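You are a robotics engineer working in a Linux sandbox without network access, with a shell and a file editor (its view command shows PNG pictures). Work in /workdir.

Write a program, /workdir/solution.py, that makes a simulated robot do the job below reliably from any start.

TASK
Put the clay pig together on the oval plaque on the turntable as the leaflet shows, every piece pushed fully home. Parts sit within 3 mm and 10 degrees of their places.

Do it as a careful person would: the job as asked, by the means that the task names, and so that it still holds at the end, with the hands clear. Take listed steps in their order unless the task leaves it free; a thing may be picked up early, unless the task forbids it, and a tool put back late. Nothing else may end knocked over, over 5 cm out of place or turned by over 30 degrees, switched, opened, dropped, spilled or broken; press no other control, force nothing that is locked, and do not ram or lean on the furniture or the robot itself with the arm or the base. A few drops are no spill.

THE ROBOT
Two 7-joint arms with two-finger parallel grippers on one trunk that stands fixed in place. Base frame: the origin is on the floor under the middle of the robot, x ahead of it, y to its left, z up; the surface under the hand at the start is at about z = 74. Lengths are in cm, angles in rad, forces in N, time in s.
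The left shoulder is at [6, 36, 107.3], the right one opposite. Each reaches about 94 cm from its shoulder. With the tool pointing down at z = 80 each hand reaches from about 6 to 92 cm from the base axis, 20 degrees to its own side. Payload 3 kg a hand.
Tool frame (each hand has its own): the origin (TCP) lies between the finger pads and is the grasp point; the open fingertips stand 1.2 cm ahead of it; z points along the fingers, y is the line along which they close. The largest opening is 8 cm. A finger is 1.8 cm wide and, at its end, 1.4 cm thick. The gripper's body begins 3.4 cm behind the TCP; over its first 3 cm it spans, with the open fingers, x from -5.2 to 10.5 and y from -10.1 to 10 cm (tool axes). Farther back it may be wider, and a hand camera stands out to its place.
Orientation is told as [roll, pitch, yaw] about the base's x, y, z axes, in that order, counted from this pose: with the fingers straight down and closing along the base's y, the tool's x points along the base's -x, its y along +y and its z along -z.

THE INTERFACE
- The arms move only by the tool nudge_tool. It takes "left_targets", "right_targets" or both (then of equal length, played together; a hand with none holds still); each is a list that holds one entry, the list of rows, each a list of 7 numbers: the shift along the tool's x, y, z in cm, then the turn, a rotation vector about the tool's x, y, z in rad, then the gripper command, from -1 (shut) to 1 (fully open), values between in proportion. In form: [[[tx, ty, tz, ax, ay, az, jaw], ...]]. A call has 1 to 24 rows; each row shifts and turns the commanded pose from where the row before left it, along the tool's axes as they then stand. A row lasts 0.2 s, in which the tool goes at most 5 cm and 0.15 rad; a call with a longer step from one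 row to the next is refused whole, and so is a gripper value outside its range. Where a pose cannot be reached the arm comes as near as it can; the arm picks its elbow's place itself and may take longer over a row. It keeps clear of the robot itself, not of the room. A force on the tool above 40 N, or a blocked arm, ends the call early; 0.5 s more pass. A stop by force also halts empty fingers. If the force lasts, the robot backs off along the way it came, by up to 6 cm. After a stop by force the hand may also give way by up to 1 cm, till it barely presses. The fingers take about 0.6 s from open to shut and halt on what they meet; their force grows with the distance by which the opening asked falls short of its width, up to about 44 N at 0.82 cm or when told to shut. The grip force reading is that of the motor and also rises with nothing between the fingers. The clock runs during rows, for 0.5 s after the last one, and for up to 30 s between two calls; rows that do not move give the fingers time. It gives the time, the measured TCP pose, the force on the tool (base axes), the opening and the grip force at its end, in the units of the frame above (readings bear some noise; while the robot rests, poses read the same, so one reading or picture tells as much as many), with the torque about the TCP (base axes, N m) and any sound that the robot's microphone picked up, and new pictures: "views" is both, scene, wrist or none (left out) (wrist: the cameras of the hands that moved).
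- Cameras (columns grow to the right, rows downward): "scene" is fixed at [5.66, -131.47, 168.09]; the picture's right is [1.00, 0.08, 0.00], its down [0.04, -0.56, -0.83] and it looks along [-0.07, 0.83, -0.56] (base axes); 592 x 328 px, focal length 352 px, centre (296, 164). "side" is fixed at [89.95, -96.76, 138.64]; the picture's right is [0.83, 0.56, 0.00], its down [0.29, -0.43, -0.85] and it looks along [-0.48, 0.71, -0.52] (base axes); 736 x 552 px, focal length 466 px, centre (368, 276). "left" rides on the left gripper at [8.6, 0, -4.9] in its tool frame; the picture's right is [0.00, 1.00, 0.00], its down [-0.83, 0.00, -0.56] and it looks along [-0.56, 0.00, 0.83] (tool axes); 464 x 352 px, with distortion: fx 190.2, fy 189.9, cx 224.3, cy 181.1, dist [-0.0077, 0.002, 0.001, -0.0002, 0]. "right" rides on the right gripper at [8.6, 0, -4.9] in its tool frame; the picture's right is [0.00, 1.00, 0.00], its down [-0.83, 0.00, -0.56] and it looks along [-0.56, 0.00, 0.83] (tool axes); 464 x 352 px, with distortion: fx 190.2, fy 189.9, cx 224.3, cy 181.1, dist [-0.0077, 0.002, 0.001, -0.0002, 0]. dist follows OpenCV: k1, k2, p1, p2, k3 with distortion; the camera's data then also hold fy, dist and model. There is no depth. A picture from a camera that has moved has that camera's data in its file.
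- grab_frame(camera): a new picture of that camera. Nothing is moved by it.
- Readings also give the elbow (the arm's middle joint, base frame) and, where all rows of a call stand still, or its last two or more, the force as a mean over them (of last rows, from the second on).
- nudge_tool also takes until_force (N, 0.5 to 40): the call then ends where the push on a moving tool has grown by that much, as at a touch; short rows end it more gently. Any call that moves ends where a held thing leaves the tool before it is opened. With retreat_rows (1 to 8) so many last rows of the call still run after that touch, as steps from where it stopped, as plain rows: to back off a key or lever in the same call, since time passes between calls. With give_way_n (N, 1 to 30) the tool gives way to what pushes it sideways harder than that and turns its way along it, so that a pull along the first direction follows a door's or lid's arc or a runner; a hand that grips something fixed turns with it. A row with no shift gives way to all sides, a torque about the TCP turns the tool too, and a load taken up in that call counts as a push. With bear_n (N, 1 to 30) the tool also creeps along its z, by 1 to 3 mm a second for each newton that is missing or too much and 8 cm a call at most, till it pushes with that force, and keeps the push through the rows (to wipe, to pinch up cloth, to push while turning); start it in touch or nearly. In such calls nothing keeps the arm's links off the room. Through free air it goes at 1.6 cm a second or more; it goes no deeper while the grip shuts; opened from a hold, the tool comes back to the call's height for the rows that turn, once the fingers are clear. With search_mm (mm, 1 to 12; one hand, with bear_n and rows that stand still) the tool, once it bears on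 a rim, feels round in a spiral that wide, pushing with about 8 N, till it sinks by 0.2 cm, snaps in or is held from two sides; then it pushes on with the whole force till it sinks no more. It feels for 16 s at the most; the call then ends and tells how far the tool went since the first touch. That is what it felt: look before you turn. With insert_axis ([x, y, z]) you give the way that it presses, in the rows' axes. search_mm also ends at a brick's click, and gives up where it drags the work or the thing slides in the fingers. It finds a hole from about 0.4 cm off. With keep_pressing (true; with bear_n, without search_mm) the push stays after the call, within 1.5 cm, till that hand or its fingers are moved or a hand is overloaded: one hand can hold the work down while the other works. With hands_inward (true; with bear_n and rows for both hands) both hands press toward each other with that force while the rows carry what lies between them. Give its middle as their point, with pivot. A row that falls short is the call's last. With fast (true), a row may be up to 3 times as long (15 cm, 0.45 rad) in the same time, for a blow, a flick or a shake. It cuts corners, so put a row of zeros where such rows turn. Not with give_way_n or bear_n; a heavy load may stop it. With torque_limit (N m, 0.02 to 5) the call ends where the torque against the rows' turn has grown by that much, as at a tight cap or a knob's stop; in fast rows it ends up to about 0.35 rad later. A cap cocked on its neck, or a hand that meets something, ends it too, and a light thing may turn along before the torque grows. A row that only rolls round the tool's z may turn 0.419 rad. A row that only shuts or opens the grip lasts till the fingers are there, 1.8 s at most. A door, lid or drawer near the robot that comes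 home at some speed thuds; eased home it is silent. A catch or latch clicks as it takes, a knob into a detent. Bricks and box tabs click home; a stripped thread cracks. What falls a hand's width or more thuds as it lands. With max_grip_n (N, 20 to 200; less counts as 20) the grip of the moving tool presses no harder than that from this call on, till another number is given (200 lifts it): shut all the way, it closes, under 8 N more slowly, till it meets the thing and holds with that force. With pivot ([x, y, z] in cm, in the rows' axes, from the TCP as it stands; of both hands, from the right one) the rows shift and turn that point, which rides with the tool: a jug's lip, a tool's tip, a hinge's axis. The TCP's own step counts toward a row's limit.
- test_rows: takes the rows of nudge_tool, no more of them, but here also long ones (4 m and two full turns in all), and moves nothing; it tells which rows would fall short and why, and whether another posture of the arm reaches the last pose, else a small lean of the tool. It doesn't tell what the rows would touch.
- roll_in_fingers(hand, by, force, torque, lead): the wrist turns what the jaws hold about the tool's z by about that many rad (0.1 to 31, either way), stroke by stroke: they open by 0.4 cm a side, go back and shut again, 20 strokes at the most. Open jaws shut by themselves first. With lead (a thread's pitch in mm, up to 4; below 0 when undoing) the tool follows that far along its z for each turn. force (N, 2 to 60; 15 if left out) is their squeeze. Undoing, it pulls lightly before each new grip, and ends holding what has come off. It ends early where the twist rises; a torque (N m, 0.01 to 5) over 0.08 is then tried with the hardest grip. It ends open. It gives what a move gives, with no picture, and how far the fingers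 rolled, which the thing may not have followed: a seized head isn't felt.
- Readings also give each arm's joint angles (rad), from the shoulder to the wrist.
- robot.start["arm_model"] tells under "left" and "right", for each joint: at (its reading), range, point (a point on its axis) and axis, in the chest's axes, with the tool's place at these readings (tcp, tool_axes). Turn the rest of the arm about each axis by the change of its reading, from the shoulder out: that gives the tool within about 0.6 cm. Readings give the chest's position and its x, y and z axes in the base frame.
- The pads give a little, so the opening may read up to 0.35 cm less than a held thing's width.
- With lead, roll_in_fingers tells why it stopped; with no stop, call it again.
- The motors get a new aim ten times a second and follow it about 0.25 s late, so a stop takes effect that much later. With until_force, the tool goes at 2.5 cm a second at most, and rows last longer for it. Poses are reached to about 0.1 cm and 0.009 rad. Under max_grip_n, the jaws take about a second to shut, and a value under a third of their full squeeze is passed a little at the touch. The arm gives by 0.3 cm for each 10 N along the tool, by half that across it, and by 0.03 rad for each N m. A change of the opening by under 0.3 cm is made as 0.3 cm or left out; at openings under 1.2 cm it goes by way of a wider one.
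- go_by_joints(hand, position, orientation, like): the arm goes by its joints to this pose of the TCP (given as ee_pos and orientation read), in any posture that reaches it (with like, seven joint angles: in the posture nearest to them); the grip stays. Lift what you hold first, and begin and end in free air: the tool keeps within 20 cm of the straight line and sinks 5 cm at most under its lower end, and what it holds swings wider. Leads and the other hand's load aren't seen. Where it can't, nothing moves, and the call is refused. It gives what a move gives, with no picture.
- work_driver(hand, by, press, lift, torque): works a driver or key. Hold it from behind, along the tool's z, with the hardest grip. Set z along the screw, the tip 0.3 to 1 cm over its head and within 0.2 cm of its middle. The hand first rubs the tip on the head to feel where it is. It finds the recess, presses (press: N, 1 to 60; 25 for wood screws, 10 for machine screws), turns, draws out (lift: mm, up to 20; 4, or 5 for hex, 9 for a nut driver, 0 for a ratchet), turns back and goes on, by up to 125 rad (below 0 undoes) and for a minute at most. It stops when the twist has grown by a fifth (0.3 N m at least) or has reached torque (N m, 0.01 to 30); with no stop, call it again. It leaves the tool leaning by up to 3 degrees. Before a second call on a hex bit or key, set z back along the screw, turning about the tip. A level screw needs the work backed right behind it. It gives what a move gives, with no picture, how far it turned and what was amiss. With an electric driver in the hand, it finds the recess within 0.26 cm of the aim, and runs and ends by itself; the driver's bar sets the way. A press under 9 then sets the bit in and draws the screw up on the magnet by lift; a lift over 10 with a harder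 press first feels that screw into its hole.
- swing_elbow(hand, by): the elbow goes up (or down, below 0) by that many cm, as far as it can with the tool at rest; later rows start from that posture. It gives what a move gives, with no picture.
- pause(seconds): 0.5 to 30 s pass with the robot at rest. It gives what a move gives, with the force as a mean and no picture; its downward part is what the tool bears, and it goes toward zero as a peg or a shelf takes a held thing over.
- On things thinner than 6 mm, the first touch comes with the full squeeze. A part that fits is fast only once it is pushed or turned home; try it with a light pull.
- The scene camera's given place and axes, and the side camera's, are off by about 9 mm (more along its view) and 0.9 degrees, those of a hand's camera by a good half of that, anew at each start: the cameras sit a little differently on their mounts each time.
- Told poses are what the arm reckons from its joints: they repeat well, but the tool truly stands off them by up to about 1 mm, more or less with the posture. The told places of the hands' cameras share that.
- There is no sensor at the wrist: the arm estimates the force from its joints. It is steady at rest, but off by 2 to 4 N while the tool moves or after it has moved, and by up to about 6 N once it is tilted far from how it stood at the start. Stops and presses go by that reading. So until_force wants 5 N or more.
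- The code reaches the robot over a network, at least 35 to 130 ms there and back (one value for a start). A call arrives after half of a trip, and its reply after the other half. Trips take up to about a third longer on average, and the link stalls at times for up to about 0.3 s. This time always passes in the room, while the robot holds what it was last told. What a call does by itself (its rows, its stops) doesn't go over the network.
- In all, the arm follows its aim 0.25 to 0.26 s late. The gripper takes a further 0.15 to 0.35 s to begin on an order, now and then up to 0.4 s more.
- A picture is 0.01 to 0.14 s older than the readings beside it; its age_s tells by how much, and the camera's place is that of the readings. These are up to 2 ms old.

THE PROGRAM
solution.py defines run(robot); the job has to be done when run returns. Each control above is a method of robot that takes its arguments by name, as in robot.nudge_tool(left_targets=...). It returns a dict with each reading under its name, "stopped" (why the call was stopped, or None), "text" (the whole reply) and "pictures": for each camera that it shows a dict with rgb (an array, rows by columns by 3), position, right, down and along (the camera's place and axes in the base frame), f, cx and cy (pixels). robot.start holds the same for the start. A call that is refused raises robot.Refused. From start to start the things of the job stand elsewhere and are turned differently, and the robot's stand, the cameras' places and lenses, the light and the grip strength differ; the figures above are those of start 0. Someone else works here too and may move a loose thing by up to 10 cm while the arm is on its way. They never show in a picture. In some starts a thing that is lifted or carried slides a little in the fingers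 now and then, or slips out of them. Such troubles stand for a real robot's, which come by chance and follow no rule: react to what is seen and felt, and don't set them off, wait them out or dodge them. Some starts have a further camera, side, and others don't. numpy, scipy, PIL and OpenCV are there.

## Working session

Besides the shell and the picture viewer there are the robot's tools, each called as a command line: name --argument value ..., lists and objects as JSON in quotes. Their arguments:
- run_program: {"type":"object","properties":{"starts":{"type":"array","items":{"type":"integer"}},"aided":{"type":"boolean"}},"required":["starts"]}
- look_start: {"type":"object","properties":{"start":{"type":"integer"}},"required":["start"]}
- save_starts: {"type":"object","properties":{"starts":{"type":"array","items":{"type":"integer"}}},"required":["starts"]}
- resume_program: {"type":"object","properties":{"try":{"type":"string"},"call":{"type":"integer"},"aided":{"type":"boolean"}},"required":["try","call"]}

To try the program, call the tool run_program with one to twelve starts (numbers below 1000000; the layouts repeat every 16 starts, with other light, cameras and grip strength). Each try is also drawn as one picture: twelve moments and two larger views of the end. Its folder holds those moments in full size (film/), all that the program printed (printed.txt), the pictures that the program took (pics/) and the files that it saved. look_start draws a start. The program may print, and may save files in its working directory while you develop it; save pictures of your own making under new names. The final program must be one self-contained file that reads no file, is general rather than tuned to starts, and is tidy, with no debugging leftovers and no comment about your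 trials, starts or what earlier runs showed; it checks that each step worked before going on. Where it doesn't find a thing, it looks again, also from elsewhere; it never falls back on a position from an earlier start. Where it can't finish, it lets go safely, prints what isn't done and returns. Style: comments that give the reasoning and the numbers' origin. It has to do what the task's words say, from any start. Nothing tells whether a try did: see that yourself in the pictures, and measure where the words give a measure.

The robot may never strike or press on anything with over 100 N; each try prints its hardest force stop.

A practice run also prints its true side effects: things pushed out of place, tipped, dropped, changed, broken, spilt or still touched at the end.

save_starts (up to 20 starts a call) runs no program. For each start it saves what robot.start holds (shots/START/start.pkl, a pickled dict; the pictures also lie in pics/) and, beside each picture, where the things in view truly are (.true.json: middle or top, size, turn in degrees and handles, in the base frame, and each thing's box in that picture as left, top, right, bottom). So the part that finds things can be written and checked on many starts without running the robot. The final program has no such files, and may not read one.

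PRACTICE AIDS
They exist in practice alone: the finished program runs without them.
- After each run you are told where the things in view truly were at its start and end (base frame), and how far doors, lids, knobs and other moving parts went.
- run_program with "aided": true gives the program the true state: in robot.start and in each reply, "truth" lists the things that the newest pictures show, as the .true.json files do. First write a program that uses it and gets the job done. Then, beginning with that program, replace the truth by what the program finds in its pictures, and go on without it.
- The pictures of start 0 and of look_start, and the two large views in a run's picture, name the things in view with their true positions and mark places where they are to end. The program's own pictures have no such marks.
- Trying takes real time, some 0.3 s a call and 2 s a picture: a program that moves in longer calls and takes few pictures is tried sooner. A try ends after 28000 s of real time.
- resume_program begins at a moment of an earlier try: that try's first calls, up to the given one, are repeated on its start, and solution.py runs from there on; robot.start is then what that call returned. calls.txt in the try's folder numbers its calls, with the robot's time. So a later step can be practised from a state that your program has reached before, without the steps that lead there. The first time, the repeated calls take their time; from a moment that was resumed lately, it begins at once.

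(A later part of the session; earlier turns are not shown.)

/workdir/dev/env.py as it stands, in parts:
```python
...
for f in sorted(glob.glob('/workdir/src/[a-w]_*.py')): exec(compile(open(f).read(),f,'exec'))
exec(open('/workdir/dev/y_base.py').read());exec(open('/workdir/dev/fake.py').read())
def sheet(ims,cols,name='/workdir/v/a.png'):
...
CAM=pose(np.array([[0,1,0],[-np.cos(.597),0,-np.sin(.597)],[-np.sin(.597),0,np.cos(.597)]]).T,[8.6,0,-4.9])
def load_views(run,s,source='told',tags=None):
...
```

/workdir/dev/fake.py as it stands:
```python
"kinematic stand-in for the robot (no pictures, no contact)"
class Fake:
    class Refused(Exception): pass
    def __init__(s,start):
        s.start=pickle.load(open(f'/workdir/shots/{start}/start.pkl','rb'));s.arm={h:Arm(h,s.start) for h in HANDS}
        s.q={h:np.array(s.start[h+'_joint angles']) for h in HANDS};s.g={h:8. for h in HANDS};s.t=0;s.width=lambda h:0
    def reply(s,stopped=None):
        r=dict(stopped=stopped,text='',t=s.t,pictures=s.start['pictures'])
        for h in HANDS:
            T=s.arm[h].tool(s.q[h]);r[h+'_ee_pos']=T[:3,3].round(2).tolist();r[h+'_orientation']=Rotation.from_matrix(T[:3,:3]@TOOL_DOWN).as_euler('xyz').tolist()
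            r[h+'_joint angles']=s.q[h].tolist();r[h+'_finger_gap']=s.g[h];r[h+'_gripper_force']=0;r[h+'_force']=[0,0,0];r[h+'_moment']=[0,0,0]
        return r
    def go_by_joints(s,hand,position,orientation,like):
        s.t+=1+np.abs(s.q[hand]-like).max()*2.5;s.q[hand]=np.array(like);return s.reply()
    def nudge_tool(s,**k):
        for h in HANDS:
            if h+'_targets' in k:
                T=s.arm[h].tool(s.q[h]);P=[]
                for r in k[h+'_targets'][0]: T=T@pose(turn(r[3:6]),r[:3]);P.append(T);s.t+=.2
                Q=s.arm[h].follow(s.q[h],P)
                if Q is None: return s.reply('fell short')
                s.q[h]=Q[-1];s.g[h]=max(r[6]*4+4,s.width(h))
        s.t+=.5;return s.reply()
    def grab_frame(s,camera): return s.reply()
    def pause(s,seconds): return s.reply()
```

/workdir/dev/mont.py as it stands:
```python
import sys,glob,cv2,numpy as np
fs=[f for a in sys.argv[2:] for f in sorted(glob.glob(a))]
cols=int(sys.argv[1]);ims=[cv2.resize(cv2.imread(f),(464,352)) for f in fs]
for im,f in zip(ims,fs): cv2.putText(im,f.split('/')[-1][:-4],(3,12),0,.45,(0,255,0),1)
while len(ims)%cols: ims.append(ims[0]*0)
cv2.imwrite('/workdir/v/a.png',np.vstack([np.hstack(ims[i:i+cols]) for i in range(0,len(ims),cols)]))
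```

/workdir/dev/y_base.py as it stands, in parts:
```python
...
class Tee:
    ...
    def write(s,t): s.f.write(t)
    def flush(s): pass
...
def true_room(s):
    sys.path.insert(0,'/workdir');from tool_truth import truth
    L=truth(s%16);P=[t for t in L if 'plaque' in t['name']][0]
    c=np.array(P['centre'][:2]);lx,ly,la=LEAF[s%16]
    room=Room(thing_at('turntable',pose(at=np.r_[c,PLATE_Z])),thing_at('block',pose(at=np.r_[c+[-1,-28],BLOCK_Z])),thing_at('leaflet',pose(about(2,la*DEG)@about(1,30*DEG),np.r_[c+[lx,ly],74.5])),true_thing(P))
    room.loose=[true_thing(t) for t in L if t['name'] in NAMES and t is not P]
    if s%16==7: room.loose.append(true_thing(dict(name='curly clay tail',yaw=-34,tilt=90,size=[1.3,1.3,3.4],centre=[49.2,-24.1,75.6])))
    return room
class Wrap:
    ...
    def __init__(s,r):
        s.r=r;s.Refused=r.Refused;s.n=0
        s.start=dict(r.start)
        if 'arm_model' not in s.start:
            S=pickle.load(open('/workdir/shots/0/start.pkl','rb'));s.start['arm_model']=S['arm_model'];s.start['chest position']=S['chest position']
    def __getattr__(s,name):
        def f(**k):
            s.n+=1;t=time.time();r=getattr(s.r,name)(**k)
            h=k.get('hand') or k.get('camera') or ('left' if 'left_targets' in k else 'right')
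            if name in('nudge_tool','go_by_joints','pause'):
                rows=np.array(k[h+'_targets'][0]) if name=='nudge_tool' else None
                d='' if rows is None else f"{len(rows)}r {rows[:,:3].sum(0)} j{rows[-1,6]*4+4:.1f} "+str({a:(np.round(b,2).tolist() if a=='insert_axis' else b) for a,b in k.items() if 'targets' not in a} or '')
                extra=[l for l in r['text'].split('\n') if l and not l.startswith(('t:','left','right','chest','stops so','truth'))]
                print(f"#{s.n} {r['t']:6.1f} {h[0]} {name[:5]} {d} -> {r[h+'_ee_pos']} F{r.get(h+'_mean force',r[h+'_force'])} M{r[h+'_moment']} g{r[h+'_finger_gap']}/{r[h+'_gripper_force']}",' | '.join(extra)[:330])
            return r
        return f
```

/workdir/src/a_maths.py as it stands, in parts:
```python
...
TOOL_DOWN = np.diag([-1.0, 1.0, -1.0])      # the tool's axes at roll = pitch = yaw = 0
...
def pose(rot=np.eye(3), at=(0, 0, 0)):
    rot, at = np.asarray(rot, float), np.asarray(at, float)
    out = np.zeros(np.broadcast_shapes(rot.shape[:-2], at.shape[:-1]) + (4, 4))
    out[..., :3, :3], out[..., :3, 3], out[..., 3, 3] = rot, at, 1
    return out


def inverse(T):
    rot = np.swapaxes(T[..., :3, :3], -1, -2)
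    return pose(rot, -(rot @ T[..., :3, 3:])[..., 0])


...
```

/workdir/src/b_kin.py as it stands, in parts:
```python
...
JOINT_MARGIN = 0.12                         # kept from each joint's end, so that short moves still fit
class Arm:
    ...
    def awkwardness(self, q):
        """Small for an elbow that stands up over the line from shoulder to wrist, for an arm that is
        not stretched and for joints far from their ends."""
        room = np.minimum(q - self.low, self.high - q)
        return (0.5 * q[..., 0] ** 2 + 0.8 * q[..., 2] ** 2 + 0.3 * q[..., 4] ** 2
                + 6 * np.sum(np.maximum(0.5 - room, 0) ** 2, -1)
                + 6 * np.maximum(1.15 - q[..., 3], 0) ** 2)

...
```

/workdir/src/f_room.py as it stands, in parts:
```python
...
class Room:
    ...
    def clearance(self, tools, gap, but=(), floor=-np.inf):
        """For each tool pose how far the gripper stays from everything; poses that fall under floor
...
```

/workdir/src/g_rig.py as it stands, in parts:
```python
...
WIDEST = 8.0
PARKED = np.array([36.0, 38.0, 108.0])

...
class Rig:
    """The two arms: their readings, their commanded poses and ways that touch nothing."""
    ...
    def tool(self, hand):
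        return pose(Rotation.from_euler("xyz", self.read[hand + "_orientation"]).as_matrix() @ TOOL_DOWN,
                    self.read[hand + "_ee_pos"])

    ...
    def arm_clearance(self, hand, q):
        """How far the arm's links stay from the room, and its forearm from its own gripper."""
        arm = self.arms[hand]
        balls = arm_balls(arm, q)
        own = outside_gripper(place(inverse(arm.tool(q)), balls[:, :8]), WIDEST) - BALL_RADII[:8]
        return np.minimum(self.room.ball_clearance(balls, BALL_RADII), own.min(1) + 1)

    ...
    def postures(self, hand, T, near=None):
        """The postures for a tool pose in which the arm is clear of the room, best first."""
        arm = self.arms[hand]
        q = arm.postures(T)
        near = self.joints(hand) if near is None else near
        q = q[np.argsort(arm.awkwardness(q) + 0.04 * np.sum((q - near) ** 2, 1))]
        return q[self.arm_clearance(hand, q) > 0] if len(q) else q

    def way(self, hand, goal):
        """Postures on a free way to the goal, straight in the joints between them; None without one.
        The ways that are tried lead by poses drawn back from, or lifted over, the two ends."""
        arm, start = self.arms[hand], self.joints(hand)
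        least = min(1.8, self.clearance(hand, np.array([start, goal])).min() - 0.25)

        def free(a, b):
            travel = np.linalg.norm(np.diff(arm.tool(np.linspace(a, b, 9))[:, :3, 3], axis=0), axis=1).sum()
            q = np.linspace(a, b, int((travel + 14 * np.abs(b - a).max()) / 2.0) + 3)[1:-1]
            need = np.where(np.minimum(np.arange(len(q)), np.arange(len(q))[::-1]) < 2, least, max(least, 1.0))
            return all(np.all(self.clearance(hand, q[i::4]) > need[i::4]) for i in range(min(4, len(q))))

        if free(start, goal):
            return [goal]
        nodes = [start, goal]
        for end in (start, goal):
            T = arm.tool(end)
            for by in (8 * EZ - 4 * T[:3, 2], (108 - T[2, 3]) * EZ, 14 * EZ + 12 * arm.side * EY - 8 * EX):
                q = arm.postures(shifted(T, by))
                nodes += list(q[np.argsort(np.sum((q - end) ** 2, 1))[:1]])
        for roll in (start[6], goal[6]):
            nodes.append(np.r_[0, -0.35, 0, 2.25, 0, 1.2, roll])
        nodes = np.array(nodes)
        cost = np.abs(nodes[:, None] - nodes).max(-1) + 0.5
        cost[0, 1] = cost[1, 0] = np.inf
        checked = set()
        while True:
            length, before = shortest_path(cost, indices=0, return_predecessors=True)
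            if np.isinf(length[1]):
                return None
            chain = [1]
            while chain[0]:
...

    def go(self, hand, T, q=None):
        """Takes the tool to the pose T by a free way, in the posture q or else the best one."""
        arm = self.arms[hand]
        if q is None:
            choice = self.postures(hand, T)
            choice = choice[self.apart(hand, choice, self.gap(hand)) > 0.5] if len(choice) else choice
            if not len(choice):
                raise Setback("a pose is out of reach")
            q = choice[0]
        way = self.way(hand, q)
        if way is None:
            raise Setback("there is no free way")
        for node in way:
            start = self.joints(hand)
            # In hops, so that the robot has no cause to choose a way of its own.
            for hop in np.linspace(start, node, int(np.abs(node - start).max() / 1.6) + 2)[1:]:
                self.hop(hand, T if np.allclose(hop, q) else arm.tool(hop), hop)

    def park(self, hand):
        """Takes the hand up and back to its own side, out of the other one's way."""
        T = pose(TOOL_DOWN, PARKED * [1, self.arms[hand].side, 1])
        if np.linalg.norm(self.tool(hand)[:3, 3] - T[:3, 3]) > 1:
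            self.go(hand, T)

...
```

run_program --starts '[17,18,19,20,23,25,27,29]'

```text
start 17: the program ran to its end; ended at 49 s after 29 calls; force stops 0; side effects: none; picture: runs/014_start17/film.png
truly, at the start (base frame, cm): clay arm middle [38.2, -18.0, 76.0], turned 19.0 degrees; clay arm middle [37.9, -29.8, 76.0], turned -118.0 degrees; curly clay tail middle [66.0, -35.6, 75.6], turned 40.0 degrees; clay pig body middle [62.1, 13.0, 77.6], turned -90.0 degrees; clay collar middle [41.4, 19.0, 75.4], turned 174.0 degrees; clay snout middle [43.8, -26.4, 76.2], turned 65.0 degrees; pointed clay hat middle [66.3, -27.9, 76.9], turned 149.0 degrees; clay ear middle [55.5, -51.2, 75.5], turned 56.0 degrees; clay ear middle [67.2, -32.0, 75.5], turned -85.0 degrees; clay pig head middle [62.1, 24.0, 77.2], turned -90.0 degrees; clay trotter middle [50.6, 18.6, 75.9], turned -37.0 degrees; clay trotter middle [36.0, 9.1, 75.1], turned -150.0 degrees; clay apple middle [56.1, 28.5, 76.1], turned 143.0 degrees; oval clay plaque middle [55.1, -10.0, 85.9], turned -90.0 degrees; figure turntable plate middle [55.1, -10.0, 80.3], turned to 0.0 degrees (shut 0.0, open 360.0); figure turntable middle [55.1, -10.0, 77.1], turned -90.0 degrees
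truly, at the end (base frame, cm): clay arm middle [38.2, -18.0, 76.0], turned 19.0 degrees; clay arm middle [37.9, -29.8, 76.0], turned -118.0 degrees; curly clay tail middle [66.0, -35.6, 75.6], turned 40.0 degrees; clay pig body middle [62.1, 13.0, 77.6], turned -90.0 degrees; clay collar middle [41.4, 19.0, 75.4], turned 174.0 degrees; clay snout middle [43.8, -26.4, 76.2], turned 65.0 degrees; pointed clay hat middle [66.3, -27.9, 76.9], turned 149.0 degrees; clay ear middle [55.5, -51.2, 75.5], turned 56.0 degrees; clay ear middle [67.2, -32.0, 75.5], turned -85.0 degrees; clay pig head middle [62.1, 24.0, 77.2], turned -90.0 degrees; clay trotter middle [50.6, 18.6, 75.9], turned -37.0 degrees; clay trotter middle [36.0, 9.1, 75.1], turned -150.0 degrees; clay apple middle [56.1, 28.5, 76.1], turned 143.0 degrees; dowel block middle [54.1, -38.0, 75.8], turned -90.0 degrees; oval clay plaque middle [55.1, -10.0, 85.9], turned -90.0 degrees; figure turntable plate middle [55.1, -10.0, 80.3], turned to 0.0 degrees (shut 0.0, open 360.0)
truly, parts that move: figure turntable plate turns from 0 (shut) to 360 (open) degrees: 0 at the start, 0 to 0 on the way, 0 at the end

start 18: the program ran to its end; ended at 31 s after 25 calls; force stops 0; side effects: none; picture: runs/014_start18/film.png
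truly, at the start (base frame, cm): clay arm middle [72.7, -40.6, 75.7], turned -25.0 degrees; clay arm middle [48.0, -47.8, 75.7], turned -158.0 degrees; curly clay tail middle [44.8, -44.5, 75.6], turned -175.0 degrees; clay pig body middle [67.1, 13.0, 77.6], turned -90.0 degrees; clay collar middle [56.3, 27.9, 75.4], turned -29.0 degrees; clay snout middle [52.9, -53.3, 76.2], turned -117.0 degrees; pointed clay hat middle [70.2, -44.8, 76.9], turned 39.0 degrees; clay ear middle [49.1, -33.6, 75.5], turned 16.0 degrees; clay ear middle [47.7, -43.5, 75.5], turned -86.0 degrees; clay pig head middle [67.1, 24.0, 77.2], turned -90.0 degrees; clay trotter middle [80.4, 16.7, 75.0], turned -1.0 degrees; clay trotter middle [74.5, 6.1, 75.9], turned -65.0 degrees; clay apple middle [51.2, 7.3, 76.1], turned 84.0 degrees; oval clay plaque middle [60.1, -10.0, 85.9], turned -90.0 degrees; figure turntable plate middle [60.1, -10.0, 80.3], turned to 0.0 degrees (shut 0.0, open 360.0); figure turntable middle [60.1, -10.0, 77.1], turned -90.0 degrees
truly, at the end (base frame, cm): clay arm middle [72.7, -40.6, 75.7], turned -25.0 degrees; clay arm middle [48.0, -47.8, 75.7], turned -158.0 degrees; curly clay tail middle [44.8, -44.5, 75.6], turned -175.0 degrees; clay pig body middle [67.1, 13.0, 77.6], turned -90.0 degrees; clay collar middle [56.3, 27.9, 75.4], turned -29.0 degrees; clay snout middle [52.9, -53.3, 76.2], turned -117.0 degrees; pointed clay hat middle [70.2, -44.8, 76.9], turned 39.0 degrees; clay ear middle [49.1, -33.6, 75.5], turned 16.0 degrees; clay ear middle [47.7, -43.5, 75.5], turned -86.0 degrees; clay pig head middle [67.1, 24.0, 77.2], turned -90.0 degrees; clay trotter middle [80.4, 16.7, 75.0], turned -1.0 degrees; clay trotter middle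 [74.5, 6.1, 75.9], turned -65.0 degrees; clay apple middle [51.2, 7.3, 76.1], turned 84.0 degrees; dowel block middle [59.1, -38.0, 75.8], turned -90.0 degrees; oval clay plaque middle [60.1, -10.0, 85.9], turned -90.0 degrees; figure turntable plate middle [60.1, -10.0, 80.3], turned to 0.0 degrees (shut 0.0, open 360.0)
truly, parts that move: figure turntable plate turns from 0 (shut) to 360 (open) degrees: 0 at the start, 0 to 0 on the way, 0 at the end

start 19: the program crashed; ended at 18 s after 14 calls; force stops 0; side effects: none; picture: runs/014_start19/film.png
truly, at the start (base frame, cm): clay arm middle [60.9, -50.3, 75.7], turned 77.0 degrees; clay arm middle [62.5, -27.0, 75.7], turned -61.0 degrees; curly clay tail middle [68.1, -49.9, 75.6], turned 161.0 degrees; clay pig body middle [67.1, 13.0, 77.6], turned -90.0 degrees; clay collar middle [52.5, 28.9, 75.4], turned -89.0 degrees; clay snout middle [56.2, -52.4, 76.2], turned 110.0 degrees; pointed clay hat middle [47.7, -25.9, 76.9], turned 38.0 degrees; clay ear middle [73.3, -27.4, 75.5], turned 13.0 degrees; clay ear middle [47.0, -33.3, 75.5], turned -83.0 degrees; clay pig head middle [67.1, 24.0, 77.2], turned -90.0 degrees; clay trotter middle [76.5, 20.6, 75.9], turned -24.0 degrees; clay trotter middle [82.1, 4.9, 75.2], turned 115.0 degrees; clay apple middle [50.8, 7.3, 76.1], turned 6.0 degrees; oval clay plaque middle [60.1, -10.0, 85.9], turned -90.0 degrees; dowel block middle [59.1, -38.0, 75.8], turned -90.0 degrees; figure turntable plate middle [60.1, -10.0, 80.3], turned to 0.0 degrees (shut 0.0, open 360.0)
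truly, at the end (base frame, cm): clay arm middle [60.9, -50.3, 75.7], turned 77.0 degrees; clay arm middle [62.5, -27.0, 75.7], turned -61.0 degrees; curly clay tail middle [68.1, -49.9, 75.6], turned 161.0 degrees; clay pig body middle [67.1, 13.0, 77.6], turned -90.0 degrees; clay collar middle [52.5, 28.9, 75.4], turned -89.0 degrees; clay snout middle [56.2, -52.4, 76.2], turned 110.0 degrees; pointed clay hat middle [47.7, -25.9, 76.9], turned 38.0 degrees; clay ear middle [73.3, -27.4, 75.5], turned 13.0 degrees; clay ear middle [47.0, -33.3, 75.5], turned -83.0 degrees; clay pig head middle [67.1, 24.0, 77.2], turned -90.0 degrees; clay trotter middle [76.5, 20.6, 75.9], turned -24.0 degrees; clay trotter middle [82.1, 4.9, 75.2], turned 115.0 degrees; clay apple middle [50.8, 7.3, 76.1], turned 6.0 degrees; dowel block middle [59.1, -38.0, 75.8], turned -90.0 degrees; oval clay plaque middle [60.1, -10.0, 85.9], turned -90.0 degrees; figure turntable plate middle [60.1, -10.0, 80.3], turned to 0.0 degrees (shut 0.0, open 360.0)
truly, parts that move: figure turntable plate turns from 0 (shut) to 360 (open) degrees: 0 at the start, 0 to 0 on the way, 0 at the end
Traceback (most recent call last):
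  File "solution.py", line 1335, in run
    job.find_furniture();views=list(job.eyes.first);job.survey(views)
                                                    ~~~~~~~~~~^^^^^^^
  File "solution.py", line 1276, in survey
    self.rig.park(other(hand))
    ~~~~~~~~~~~~~^^^^^^^^^^^^^
  File "solution.py", line 885, in park
    self.go(hand, T)
    ~~~~~~~^^^^^^^^^
  File "solution.py", line 874, in go
    raise Setback("there is no free way")
<run_path>.Setback: there is no free way

start 20: the program ran to its end; ended at 43 s after 30 calls; force stops 0; side effects: none; picture: runs/014_start20/film.png
truly, at the start (base frame, cm): clay arm middle [58.3, -26.4, 75.7], turned 98.0 degrees; clay arm middle [85.0, -22.2, 75.7], turned 12.0 degrees; curly clay tail middle [83.0, -26.7, 75.6], turned -39.0 degrees; clay pig body middle [77.1, 28.0, 77.6], turned -90.0 degrees; clay collar middle [85.0, 16.1, 75.4], turned -140.0 degrees; clay snout middle [87.0, 1.1, 75.3], turned -32.0 degrees; pointed clay hat middle [79.7, -17.5, 76.9], turned -99.0 degrees; clay ear middle [87.1, -15.3, 75.9], turned 33.0 degrees; clay ear middle [69.3, -36.5, 75.5], turned -31.0 degrees; clay pig head middle [77.1, 39.0, 77.2], turned -90.0 degrees; clay trotter middle [62.7, 37.2, 75.9], turned -116.0 degrees; clay trotter middle [65.0, 32.4, 75.9], turned -169.0 degrees; clay apple middle [55.5, 18.5, 76.1], turned 72.0 degrees; oval clay plaque middle [70.1, 5.0, 85.9], turned -90.0 degrees; figure turntable plate middle [70.1, 5.0, 80.3], turned to 0.0 degrees (shut 0.0, open 360.0); dowel block middle [69.1, -23.0, 75.8], turned -90.0 degrees
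truly, at the end (base frame, cm): clay arm middle [58.3, -26.4, 75.7], turned 98.0 degrees; clay arm middle [85.0, -22.2, 75.7], turned 12.0 degrees; clay pig body middle [77.1, 28.0, 77.6], turned -90.0 degrees; clay collar middle [85.0, 16.1, 75.4], turned -140.0 degrees; clay snout middle [87.0, 1.1, 75.3], turned -32.0 degrees; pointed clay hat middle [79.7, -17.5, 76.9], turned -99.0 degrees; clay ear middle [87.1, -15.3, 75.9], turned 33.0 degrees; clay ear middle [69.3, -36.5, 75.5], turned -31.0 degrees; clay pig head middle [77.1, 39.0, 77.2], turned -90.0 degrees; clay trotter middle [62.7, 37.2, 75.9], turned -116.0 degrees; clay trotter middle [65.0, 32.4, 75.9], turned -169.0 degrees; clay apple middle [55.5, 18.5, 76.1], turned 72.0 degrees; dowel block middle [69.1, -23.0, 75.8], turned -90.0 degrees; oval clay plaque middle [70.1, 5.0, 85.9], turned -90.0 degrees; figure turntable plate middle [70.1, 5.0, 80.3], turned to 0.0 degrees (shut 0.0, open 360.0); figure turntable middle [70.1, 5.0, 77.1], turned -90.0 degrees
truly, parts that move: figure turntable plate turns from 0 (shut) to 360 (open) degrees: 0 at the start, 0 to 0 on the way, 0 at the end

start 23: the program ran to its end; ended at 37 s after 25 calls; force stops 0; side effects: none; picture: runs/014_start23/film.png
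truly, at the start (base frame, cm): clay arm middle [49.3, -15.7, 75.7], turned 2.0 degrees; clay arm middle [49.5, -34.8, 75.7], turned -104.0 degrees; curly clay tail middle [49.2, -24.1, 75.6], turned -34.0 degrees; clay pig body middle [67.1, 28.0, 77.6], turned -90.0 degrees; clay collar middle [75.0, 27.1, 75.4], turned -24.0 degrees; clay snout middle [63.9, -10.0, 76.2], turned 56.0 degrees; pointed clay hat middle [58.8, -13.4, 76.9], turned 176.0 degrees; clay ear middle [70.7, -20.1, 75.5], turned -45.0 degrees; clay ear middle [69.0, -16.1, 75.5], turned -179.0 degrees; clay pig head middle [67.1, 39.0, 77.2], turned -90.0 degrees; clay trotter middle [45.9, 19.4, 75.9], turned 84.0 degrees; clay trotter middle [54.4, 45.4, 75.9], turned -126.0 degrees; clay apple middle [73.4, 16.4, 76.1], turned 9.0 degrees; oval clay plaque middle [60.1, 5.0, 85.9], turned -90.0 degrees; figure turntable plate middle [60.1, 5.0, 80.3], turned to -0.0 degrees (shut 0.0, open 360.0); figure turntable middle [60.1, 5.0, 77.1], turned -90.0 degrees
truly, at the end (base frame, cm): clay arm middle [49.3, -15.7, 75.7], turned 2.0 degrees; clay arm middle [49.5, -34.8, 75.7], turned -104.0 degrees; curly clay tail middle [49.2, -24.1, 75.6], turned -34.0 degrees; clay pig body middle [67.1, 28.0, 77.6], turned -90.0 degrees; clay collar middle [75.0, 27.1, 75.4], turned -24.0 degrees; clay snout middle [63.9, -10.0, 76.2], turned 56.0 degrees; pointed clay hat middle [58.8, -13.4, 76.9], turned 176.0 degrees; clay ear middle [70.7, -20.1, 75.5], turned -45.0 degrees; clay ear middle [69.0, -16.1, 75.5], turned -179.0 degrees; clay pig head middle [67.1, 39.0, 77.2], turned -90.0 degrees; clay trotter middle [45.9, 19.4, 75.9], turned 84.0 degrees; clay trotter middle [54.4,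 45.4, 75.9], turned -126.0 degrees; clay apple middle [73.4, 16.4, 76.1], turned 9.0 degrees; dowel block middle [59.1, -23.0, 75.8], turned -90.0 degrees; oval clay plaque middle [60.1, 5.0, 85.9], turned -90.0 degrees; figure turntable plate middle [60.1, 5.0, 80.3], turned to -0.0 degrees (shut 0.0, open 360.0)
truly, parts that move: figure turntable plate turns from 0 (shut) to 360 (open) degrees: -0 at the start, -0 to -0 on the way, -0 at the end

start 25: the program ran to its end; ended at 33 s after 24 calls; force stops 0; side effects: none; picture: runs/014_start25/film.png
truly, at the start (base frame, cm): clay arm middle [46.2, -42.0, 75.7], turned -178.0 degrees; clay arm middle [74.8, -33.6, 75.7], turned 156.0 degrees; curly clay tail middle [42.7, -40.1, 75.7], turned -139.0 degrees; clay pig body middle [67.1, 13.0, 77.6], turned -90.0 degrees; clay collar middle [43.9, 21.4, 75.4], turned 159.0 degrees; clay snout middle [51.3, -50.8, 76.2], turned -92.0 degrees; pointed clay hat middle [69.4, -39.2, 76.9], turned 59.0 degrees; clay ear middle [59.0, -48.3, 75.5], turned 148.0 degrees; clay ear middle [53.3, -26.6, 75.5], turned -112.0 degrees; clay pig head middle [67.1, 24.0, 77.2], turned -90.0 degrees; clay trotter middle [75.2, 25.7, 75.9], turned -107.0 degrees; clay trotter middle [42.7, 8.9, 75.6], turned 96.0 degrees; clay apple middle [72.2, 2.4, 76.1], turned -13.0 degrees; oval clay plaque middle [60.1, -10.0, 85.9], turned -90.0 degrees; dowel block middle [59.1, -38.0, 75.8], turned -90.0 degrees; figure turntable plate middle [60.1, -10.0, 80.3], turned to 0.0 degrees (shut 0.0, open 360.0)
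truly, at the end (base frame, cm): clay arm middle [46.2, -42.0, 75.7], turned -178.0 degrees; clay arm middle [74.8, -33.6, 75.7], turned 156.0 degrees; curly clay tail middle [42.7, -40.1, 75.7], turned -139.0 degrees; clay pig body middle [67.1, 13.0, 77.6], turned -90.0 degrees; clay collar middle [43.9, 21.4, 75.4], turned 159.0 degrees; clay snout middle [51.3, -50.8, 76.2], turned -92.0 degrees; pointed clay hat middle [69.4, -39.2, 76.9], turned 59.0 degrees; clay ear middle [59.0, -48.3, 75.5], turned 148.0 degrees; clay ear middle [53.3, -26.6, 75.5], turned -112.0 degrees; clay pig head middle [67.1, 24.0, 77.2], turned -90.0 degrees; clay trotter middle [75.2, 25.7, 75.9], turned -107.0 degrees; clay trotter middle [42.7, 8.9, 75.6], turned 96.0 degrees; clay apple middle [72.2, 2.4, 76.1], turned -13.0 degrees; dowel block middle [59.1, -38.0, 75.8], turned -90.0 degrees; clay pig leaflet middle [93.3, -13.4, 87.3], turned -90.0 degrees; oval clay plaque middle [60.1, -10.0, 85.9], turned -90.0 degrees
truly, parts that move: figure turntable plate turns from 0 (shut) to 360 (open) degrees: 0 at the start, 0 to 0 on the way, 0 at the end

start 27: the program ran to its end; ended at 49 s after 29 calls; force stops 0; side effects: none; picture: runs/014_start27/film.png
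truly, at the start (base frame, cm): clay arm middle [44.5, -37.7, 75.7], turned -79.0 degrees; clay arm middle [59.0, -42.6, 75.7], turned 124.0 degrees; curly clay tail middle [63.5, -22.7, 75.6], turned 3.0 degrees; clay pig body middle [62.1, 23.0, 77.6], turned -90.0 degrees; clay collar middle [70.3, 27.7, 75.4], turned -63.0 degrees; clay snout middle [68.1, -13.2, 76.2], turned -16.0 degrees; pointed clay hat middle [42.0, -16.9, 76.9], turned -157.0 degrees; clay ear middle [71.2, -8.0, 75.5], turned -77.0 degrees; clay ear middle [64.0, -17.3, 75.5], turned 152.0 degrees; clay pig head middle [62.1, 34.0, 77.2], turned -90.0 degrees; clay trotter middle [48.5, 17.8, 75.9], turned 94.0 degrees; clay trotter middle [68.3, 40.3, 75.9], turned 147.0 degrees; clay apple middle [41.8, 18.8, 76.1], turned -101.0 degrees; dowel block middle [54.1, -28.0, 75.8], turned -90.0 degrees; oval clay plaque middle [55.1, 0.0, 85.9], turned -90.0 degrees; figure turntable plate middle [55.1, 0.0, 80.3], turned to 0.0 degrees (shut 0.0, open 360.0)
truly, at the end (base frame, cm): clay arm middle [44.5, -37.7, 75.7], turned -79.0 degrees; clay arm middle [59.0, -42.6, 75.7], turned 124.0 degrees; curly clay tail middle [63.5, -22.7, 75.6], turned 3.0 degrees; clay pig body middle [62.1, 23.0, 77.6], turned -90.0 degrees; clay collar middle [70.3, 27.7, 75.4], turned -63.0 degrees; clay snout middle [68.1, -13.2, 76.2], turned -16.0 degrees; pointed clay hat middle [42.0, -16.9, 76.9], turned -157.0 degrees; clay ear middle [71.2, -8.0, 75.5], turned -77.0 degrees; clay ear middle [64.0, -17.3, 75.5], turned 152.0 degrees; clay pig head middle [62.1, 34.0, 77.2], turned -90.0 degrees; clay trotter middle [48.5, 17.8, 75.9], turned 94.0 degrees; clay trotter middle [68.3, 40.3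, 75.9], turned 147.0 degrees; clay apple middle [41.8, 18.8, 76.1], turned -101.0 degrees; dowel block middle [54.1, -28.0, 75.8], turned -90.0 degrees; oval clay plaque middle [55.1, 0.0, 85.9], turned -90.0 degrees; figure turntable plate middle [55.1, 0.0, 80.3], turned to 0.0 degrees (shut 0.0, open 360.0)
truly, parts that move: figure turntable plate turns from 0 (shut) to 360 (open) degrees: 0 at the start, 0 to 0 on the way, 0 at the end

start 29: the program crashed; ended at 15 s after 12 calls; force stops 0; side effects: none; picture: runs/014_start29/film.png
truly, at the start (base frame, cm): clay arm middle [66.7, -47.4, 75.7], turned -23.0 degrees; clay arm middle [44.6, -50.2, 75.7], turned -83.0 degrees; curly clay tail middle [38.8, -35.5, 75.6], turned 141.0 degrees; clay pig body middle [62.1, 13.0, 77.6], turned -90.0 degrees; clay collar middle [43.3, 9.4, 75.4], turned 12.0 degrees; clay snout middle [48.3, -50.6, 76.5], turned -129.0 degrees; pointed clay hat middle [41.9, -39.0, 75.8], turned -56.0 degrees; clay ear middle [39.7, -31.9, 75.5], turned -147.0 degrees; clay ear middle [50.4, -51.4, 75.5], turned 104.0 degrees; clay pig head middle [62.1, 24.0, 77.2], turned -90.0 degrees; clay trotter middle [45.8, 17.1, 75.9], turned 40.0 degrees; clay trotter middle [44.5, 24.0, 75.9], turned 83.0 degrees; clay apple middle [69.4, 3.7, 76.1], turned 67.0 degrees; oval clay plaque middle [55.1, -10.0, 85.9], turned -90.0 degrees; figure turntable plate middle [55.1, -10.0, 80.3], turned to -0.0 degrees (shut 0.0, open 360.0); dowel block middle [54.1, -38.0, 75.8], turned -90.0 degrees
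truly, at the end (base frame, cm): clay arm middle [66.7, -47.4, 75.7], turned -23.0 degrees; clay arm middle [44.6, -50.2, 75.7], turned -83.0 degrees; curly clay tail middle [38.8, -35.5, 75.6], turned 141.0 degrees; clay pig body middle [62.1, 13.0, 77.6], turned -90.0 degrees; clay collar middle [43.3, 9.4, 75.4], turned 12.0 degrees; clay snout middle [48.3, -50.6, 76.5], turned -129.0 degrees; pointed clay hat middle [41.9, -39.0, 75.8], turned -56.0 degrees; clay ear middle [39.7, -31.9, 75.5], turned -147.0 degrees; clay ear middle [50.4, -51.4, 75.5], turned 104.0 degrees; clay pig head middle [62.1, 24.0, 77.2], turned -90.0 degrees; clay trotter middle [45.8, 17.1, 75.9], turned 40.0 degrees; clay trotter middle [44.5, 24.0, 75.9], turned 83.0 degrees; clay apple middle [69.4, 3.7, 76.1], turned 67.0 degrees; dowel block middle [54.1, -38.0, 75.8], turned -90.0 degrees; terracotta pinch bowl middle [106.6, 40.3, 76.5], turned -90.0 degrees; oval clay plaque middle [55.1, -10.0, 85.9], turned -90.0 degrees
truly, parts that move: figure turntable plate turns from 0 (shut) to 360 (open) degrees: -0 at the start, -0 to -0 on the way, -0 at the end
Traceback (most recent call last):
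  File "solution.py", line 1335, in run
    job.find_furniture();views=list(job.eyes.first);job.survey(views)
                                                    ~~~~~~~~~~^^^^^^^
  File "solution.py", line 1276, in survey
    self.rig.park(other(hand))
    ~~~~~~~~~~~~~^^^^^^^^^^^^^
  File "solution.py", line 885, in park
    self.go(hand, T)
    ~~~~~~~^^^^^^^^^
  File "solution.py", line 874, in go
    raise Setback("there is no free way")
<run_path>.Setback: there is no free way
```

```bash
cd /workdir; cut -c1-75 runs/014_start19/log.txt; tail -2 runs/014_start19/calls.txt | cut -c1-400; tail -qn1 runs/014_start{17,18,20,23,25,27}/log.txt | cut -c150-; ls runs/014_start19 runs/014_start19/pics | head -12 | tr '\n' ' '
```

```text
#1    2.5 r go_by  -> [35.96, -38.01, 108.02] F[1.1, -0.7, -2.6] M[0.43, 0.
#2    4.9 l go_by  -> [53.27, 15.05, 99.56] F[0.3, 0.4, 0.4] M[0.27, -0.28,
#3    7.2 l go_by  -> [42.07, 28.16, 88.61] F[0.0, -1.3, 0.1] M[0.51, -0.18
#5   10.0 l go_by  -> [73.11, 32.31, 88.66] F[-0.5, 0.0, 0.7] M[0.27, -0.03
#7   11.8 l go_by  -> [77.3, 15.36, 88.61] F[-0.5, 0.7, 0.6] M[0.18, -0.02,
#9   14.0 l go_by  -> [64.25, 31.34, 88.61] F[-0.5, 0.0, 0.4] M[0.23, -0.07
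#11   15.7 l go_by  -> [76.33, 25.99, 90.46] F[-0.8, 1.2, 0.8] M[0.16, 0.01
#13   18.1 l go_by  -> [53.3, 31.37, 88.68] F[0.3, 0.2, 0.0] M[0.27, -0.02,
13 18.1 s go_by_joints
14 18.2 s grab_frame






runs/014_start19: calls.txt film film.png log.txt pics printed.txt solution.py  runs/014_start19/pics: 000_left.json 000_left.png 
```

```bash
cd /workdir; df -h /workdir | tail -1; python3 - <<'EOF'
s=open('dev/y_base.py').read()
s=s.replace("s.r=r;s.Refused=r.Refused;s.n=0","s.r=r;s.Refused=r.Refused;s.n=0;s.tape=None if hasattr(r,'offline') else open('tape.pkl','wb')\n        s.keep('start',{},r.start)")
s=s.replace("    def __getattr__(s,name):","""    def keep(s,name,k,r):
        if s.tape: pickle.dump((name,k,{**r,'pictures':{c:{**p,'rgb':None} for c,p in r.get('pictures',{}).items()}}),s.tape);s.tape.flush()
    def __getattr__(s,name):""")
s=s.replace("r=getattr(s.r,name)(**k)\n","r=getattr(s.r,name)(**k);s.keep(name,k,r)\n")
open('dev/y_base.py','w').write(s)
s=open('dev/fake.py').read()
s=s.replace("class Fake:\n","class Fake:\n    offline=True\n")
s+='''class End(BaseException): pass
class Replay:
    "plays a run's tape back"
    offline=True
    class Refused(Exception): pass
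    def __init__(s,run,upto=10**9):
        s.dir=f'/workdir/runs/{run}';s.calls=[];s.n=0;s.upto=upto;s.off=[]
        with open(s.dir+'/tape.pkl','rb') as f:
            try:
                while True: s.calls.append(pickle.load(f))
            except EOFError: pass
        s.start=s.reply(0)
    def reply(s,n):
        r=dict(s.calls[n][2]);r['pictures']={c:{**p,'rgb':cv2.imread(f'{s.dir}/pics/{n:03d}_{c}.png')[:,:,::-1]} for c,p in r['pictures'].items()};return r
    def __getattr__(s,name):
        def f(**k):
            s.n+=1
            if s.n>=len(s.calls) or s.n>s.upto or s.calls[s.n][0]!=name: raise End(s.n,name,k)
            return s.reply(s.n)
        return f
'''
open('dev/fake.py','w').write(s)
EOF
cat > /tmp/t.py <<'EOF'
exec(open('/workdir/dev/env.py').read())
F=Fake(3);rig=Rig(F);rig.room=true_room(3);rig.park('right')
j=json.load(open('/workdir/runs/014_start19/pics/014_left.json'));T=pose(np.array([j['right'],j['down'],j['along']]).T,j['position'])@inverse(CAM)
T[:3,:3]=Rotation.from_matrix(T[:3,:3]).as_matrix();print(T)
Q=rig.postures('left',T);print(Q[0],len(Q));F.q['left']=Q[0];rig.read=F.reply()
P=pose(TOOL_DOWN,PARKED);g=rig.postures('left',P)[0];print(g)
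q=np.linspace(Q[0],g,12);print(rig.clearance('left',q),rig.arm_clearance('left',q),rig.room.clearance(rig.arms['left'].tool(q),8))
print(rig.way('left',g))
EOF
python3 /tmp/t.py
```

```text
/dev/vda        252G  1.8G   80G   3% /
[[ 0.85  0.5  -0.15 76.42]
 [ 0.49 -0.87 -0.08 25.92]
 [-0.17 -0.   -0.99 90.48]
 [ 0.    0.    0.    1.  ]]
[ 0.01  0.78  0.16  1.33 -0.01  1.19 -2.49] 18
[-0.24 -0.83  0.16  2.76  0.12  1.21 -0.18]
[2.   2.   2.   2.   2.   2.   2.   2.   1.77 1.43 1.19 1.02] [3.73 3.13 2.67 2.39 2.32 2.47 1.8  1.22 0.77 0.43 0.19 0.02] [2. 2. 2. 2. 2. 2. 2. 2. 2. 2. 2. 2.]
[array([-0.24, -0.83,  0.16,  2.76,  0.12,  1.21, -0.18])]
```

```bash
cd /workdir; python3 - <<'EOF'
s=open('src/g_rig.py').read()
s=s.replace("np.array([36.0, 38.0, 108.0])","np.array([38.0, 33.0, 108.0])")
s=s.replace('''        q = q[np.argsort(arm.awkwardness(q) + 0.04 * np.sum((q - near) ** 2, 1))]
        return q[self.arm_clearance(hand, q) > 0] if len(q) else q
''','''        if not len(q):
            return q
        room = self.arm_clearance(hand, q)
        order = np.argsort(arm.awkwardness(q) + 0.04 * np.sum((q - near) ** 2, 1) + 0.6 * np.exp(-np.abs(room)))
        return q[order[room[order] > 0]]
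''')
a=s.index("        nodes = np.array(nodes)\n");b=s.index("    def go(self")
s=s[:a]+'''        verdicts, dice = {}, np.random.default_rng(0)
        for _ in range(4):
            cost = np.abs(np.array(nodes)[:, None] - nodes).max(-1) + 0.5
            while True:
                for (i, j), verdict in verdicts.items():
                    cost[i, j] = cost[j, i] = cost[i, j] if verdict else np.inf
                length, before = shortest_path(cost, indices=0, return_predecessors=True)
                if np.isinf(length[1]):
                    break
                chain = [1]
                while chain[0]:
                    chain.insert(0, before[chain[0]])
                for link in zip(chain, chain[1:]):
                    if link not in verdicts:
                        verdicts[link] = free(nodes[link[0]], nodes[link[1]])
                    if not verdicts[link]:
                        break
                else:
                    return [nodes[i] for i in chain[1:]]
            # No luck so far: some postures at random near those that are known.
            more = np.array(nodes)[dice.integers(len(nodes), size=60)] + dice.normal(0, 0.25, (60, 7))
            more = more[np.all((more > arm.low + JOINT_MARGIN) & (more < arm.high - JOINT_MARGIN), 1)]
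            nodes += list(more[self.clearance(hand, more) > 1.8][:6])
        return None

'''+s[b:]
s=s.replace("        least = min(1.8, self.clearance(hand, np.array([start, goal])).min() - 0.25)\n","        least = np.minimum(1.8, self.clearance(hand, np.array([start, goal])) - 0.25)\n")
s=s.replace("""            need = np.where(np.minimum(np.arange(len(q)), np.arange(len(q))[::-1]) < 2, least, max(least, 1.0))
""","""            # Next to an end that is itself near to something, the way may be as near.
            need = np.minimum.reduce([low + 0.5 * np.abs(q - end).max(1) / 0.15 for low, end in zip(least, (start, goal))]
                                     + [np.full(len(q), 1.6)])
""")
s=s.replace('''        if free(start, goal):
            return [goal]
        nodes''','''        if free(start, goal):
            return [goal]
        nodes''')
s=s.replace("verdicts, dice = {}, np.random","verdicts, dice = {(0, 1): False}, np.random")
open('src/g_rig.py','w').write(s)
EOF
sed -n '/def way/,/nodes = \[start/p' src/g_rig.py; ./build_x e10; for s in 3 13 4; do ./fakerun $s 40 | tail -2| cut -c1-60; done
cat > /tmp/t.py <<'EOF'
exec(open('/workdir/dev/env.py').read())
V=load_views('014_start18',18)
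EOF
python3 dev/mont.py 4 'runs/014_start18/pics/*left.png' 'runs/014_start18/pics/*right.png'
```

```text
    def way(self, hand, goal):
        """Postures on a free way to the goal, straight in the joints between them; None without one.
        The ways that are tried lead by poses drawn back from, or lifted over, the two ends."""
        arm, start = self.arms[hand], self.joints(hand)
        least = np.minimum(1.8, self.clearance(hand, np.array([start, goal])) - 0.25)

        def free(a, b):
            travel = np.linalg.norm(np.diff(arm.tool(np.linspace(a, b, 9))[:, :3, 3], axis=0), axis=1).sum()
            q = np.linspace(a, b, int((travel + 14 * np.abs(b - a).max()) / 2.0) + 3)[1:-1]
            # Next to an end that is itself near to something, the way may be as near.
            need = np.minimum.reduce([low + 0.5 * np.abs(q - end).max(1) / 0.15 for low, end in zip(least, (start, goal))]
                                     + [np.full(len(q), 1.6)])
            return all(np.all(self.clearance(hand, q[i::4]) > need[i::4]) for i in range(min(4, len(q))))

        if free(start, goal):
            return [goal]
        nodes = [start, goal]
#29   63.3 r go_by  -> [75.55, -44.83, 90.8] F[0, 0, 0] M[0,
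[array([ 59.41, -10.33,  80.88]), array([ 58.63, -38.48,  76
#25   55.0 r go_by  -> [63.21, -51.22, 88.92] F[0, 0, 0] M[0
[array([54.67, -9.85, 80.92]), array([ 53.75, -38.05,  76.68
#24   52.7 r go_by  -> [73.54, -19.89, 88.56] F[0, 0, 0] M[0
[array([69.53,  4.99, 80.86]), array([ 69.44, -23.01,  76.77
```

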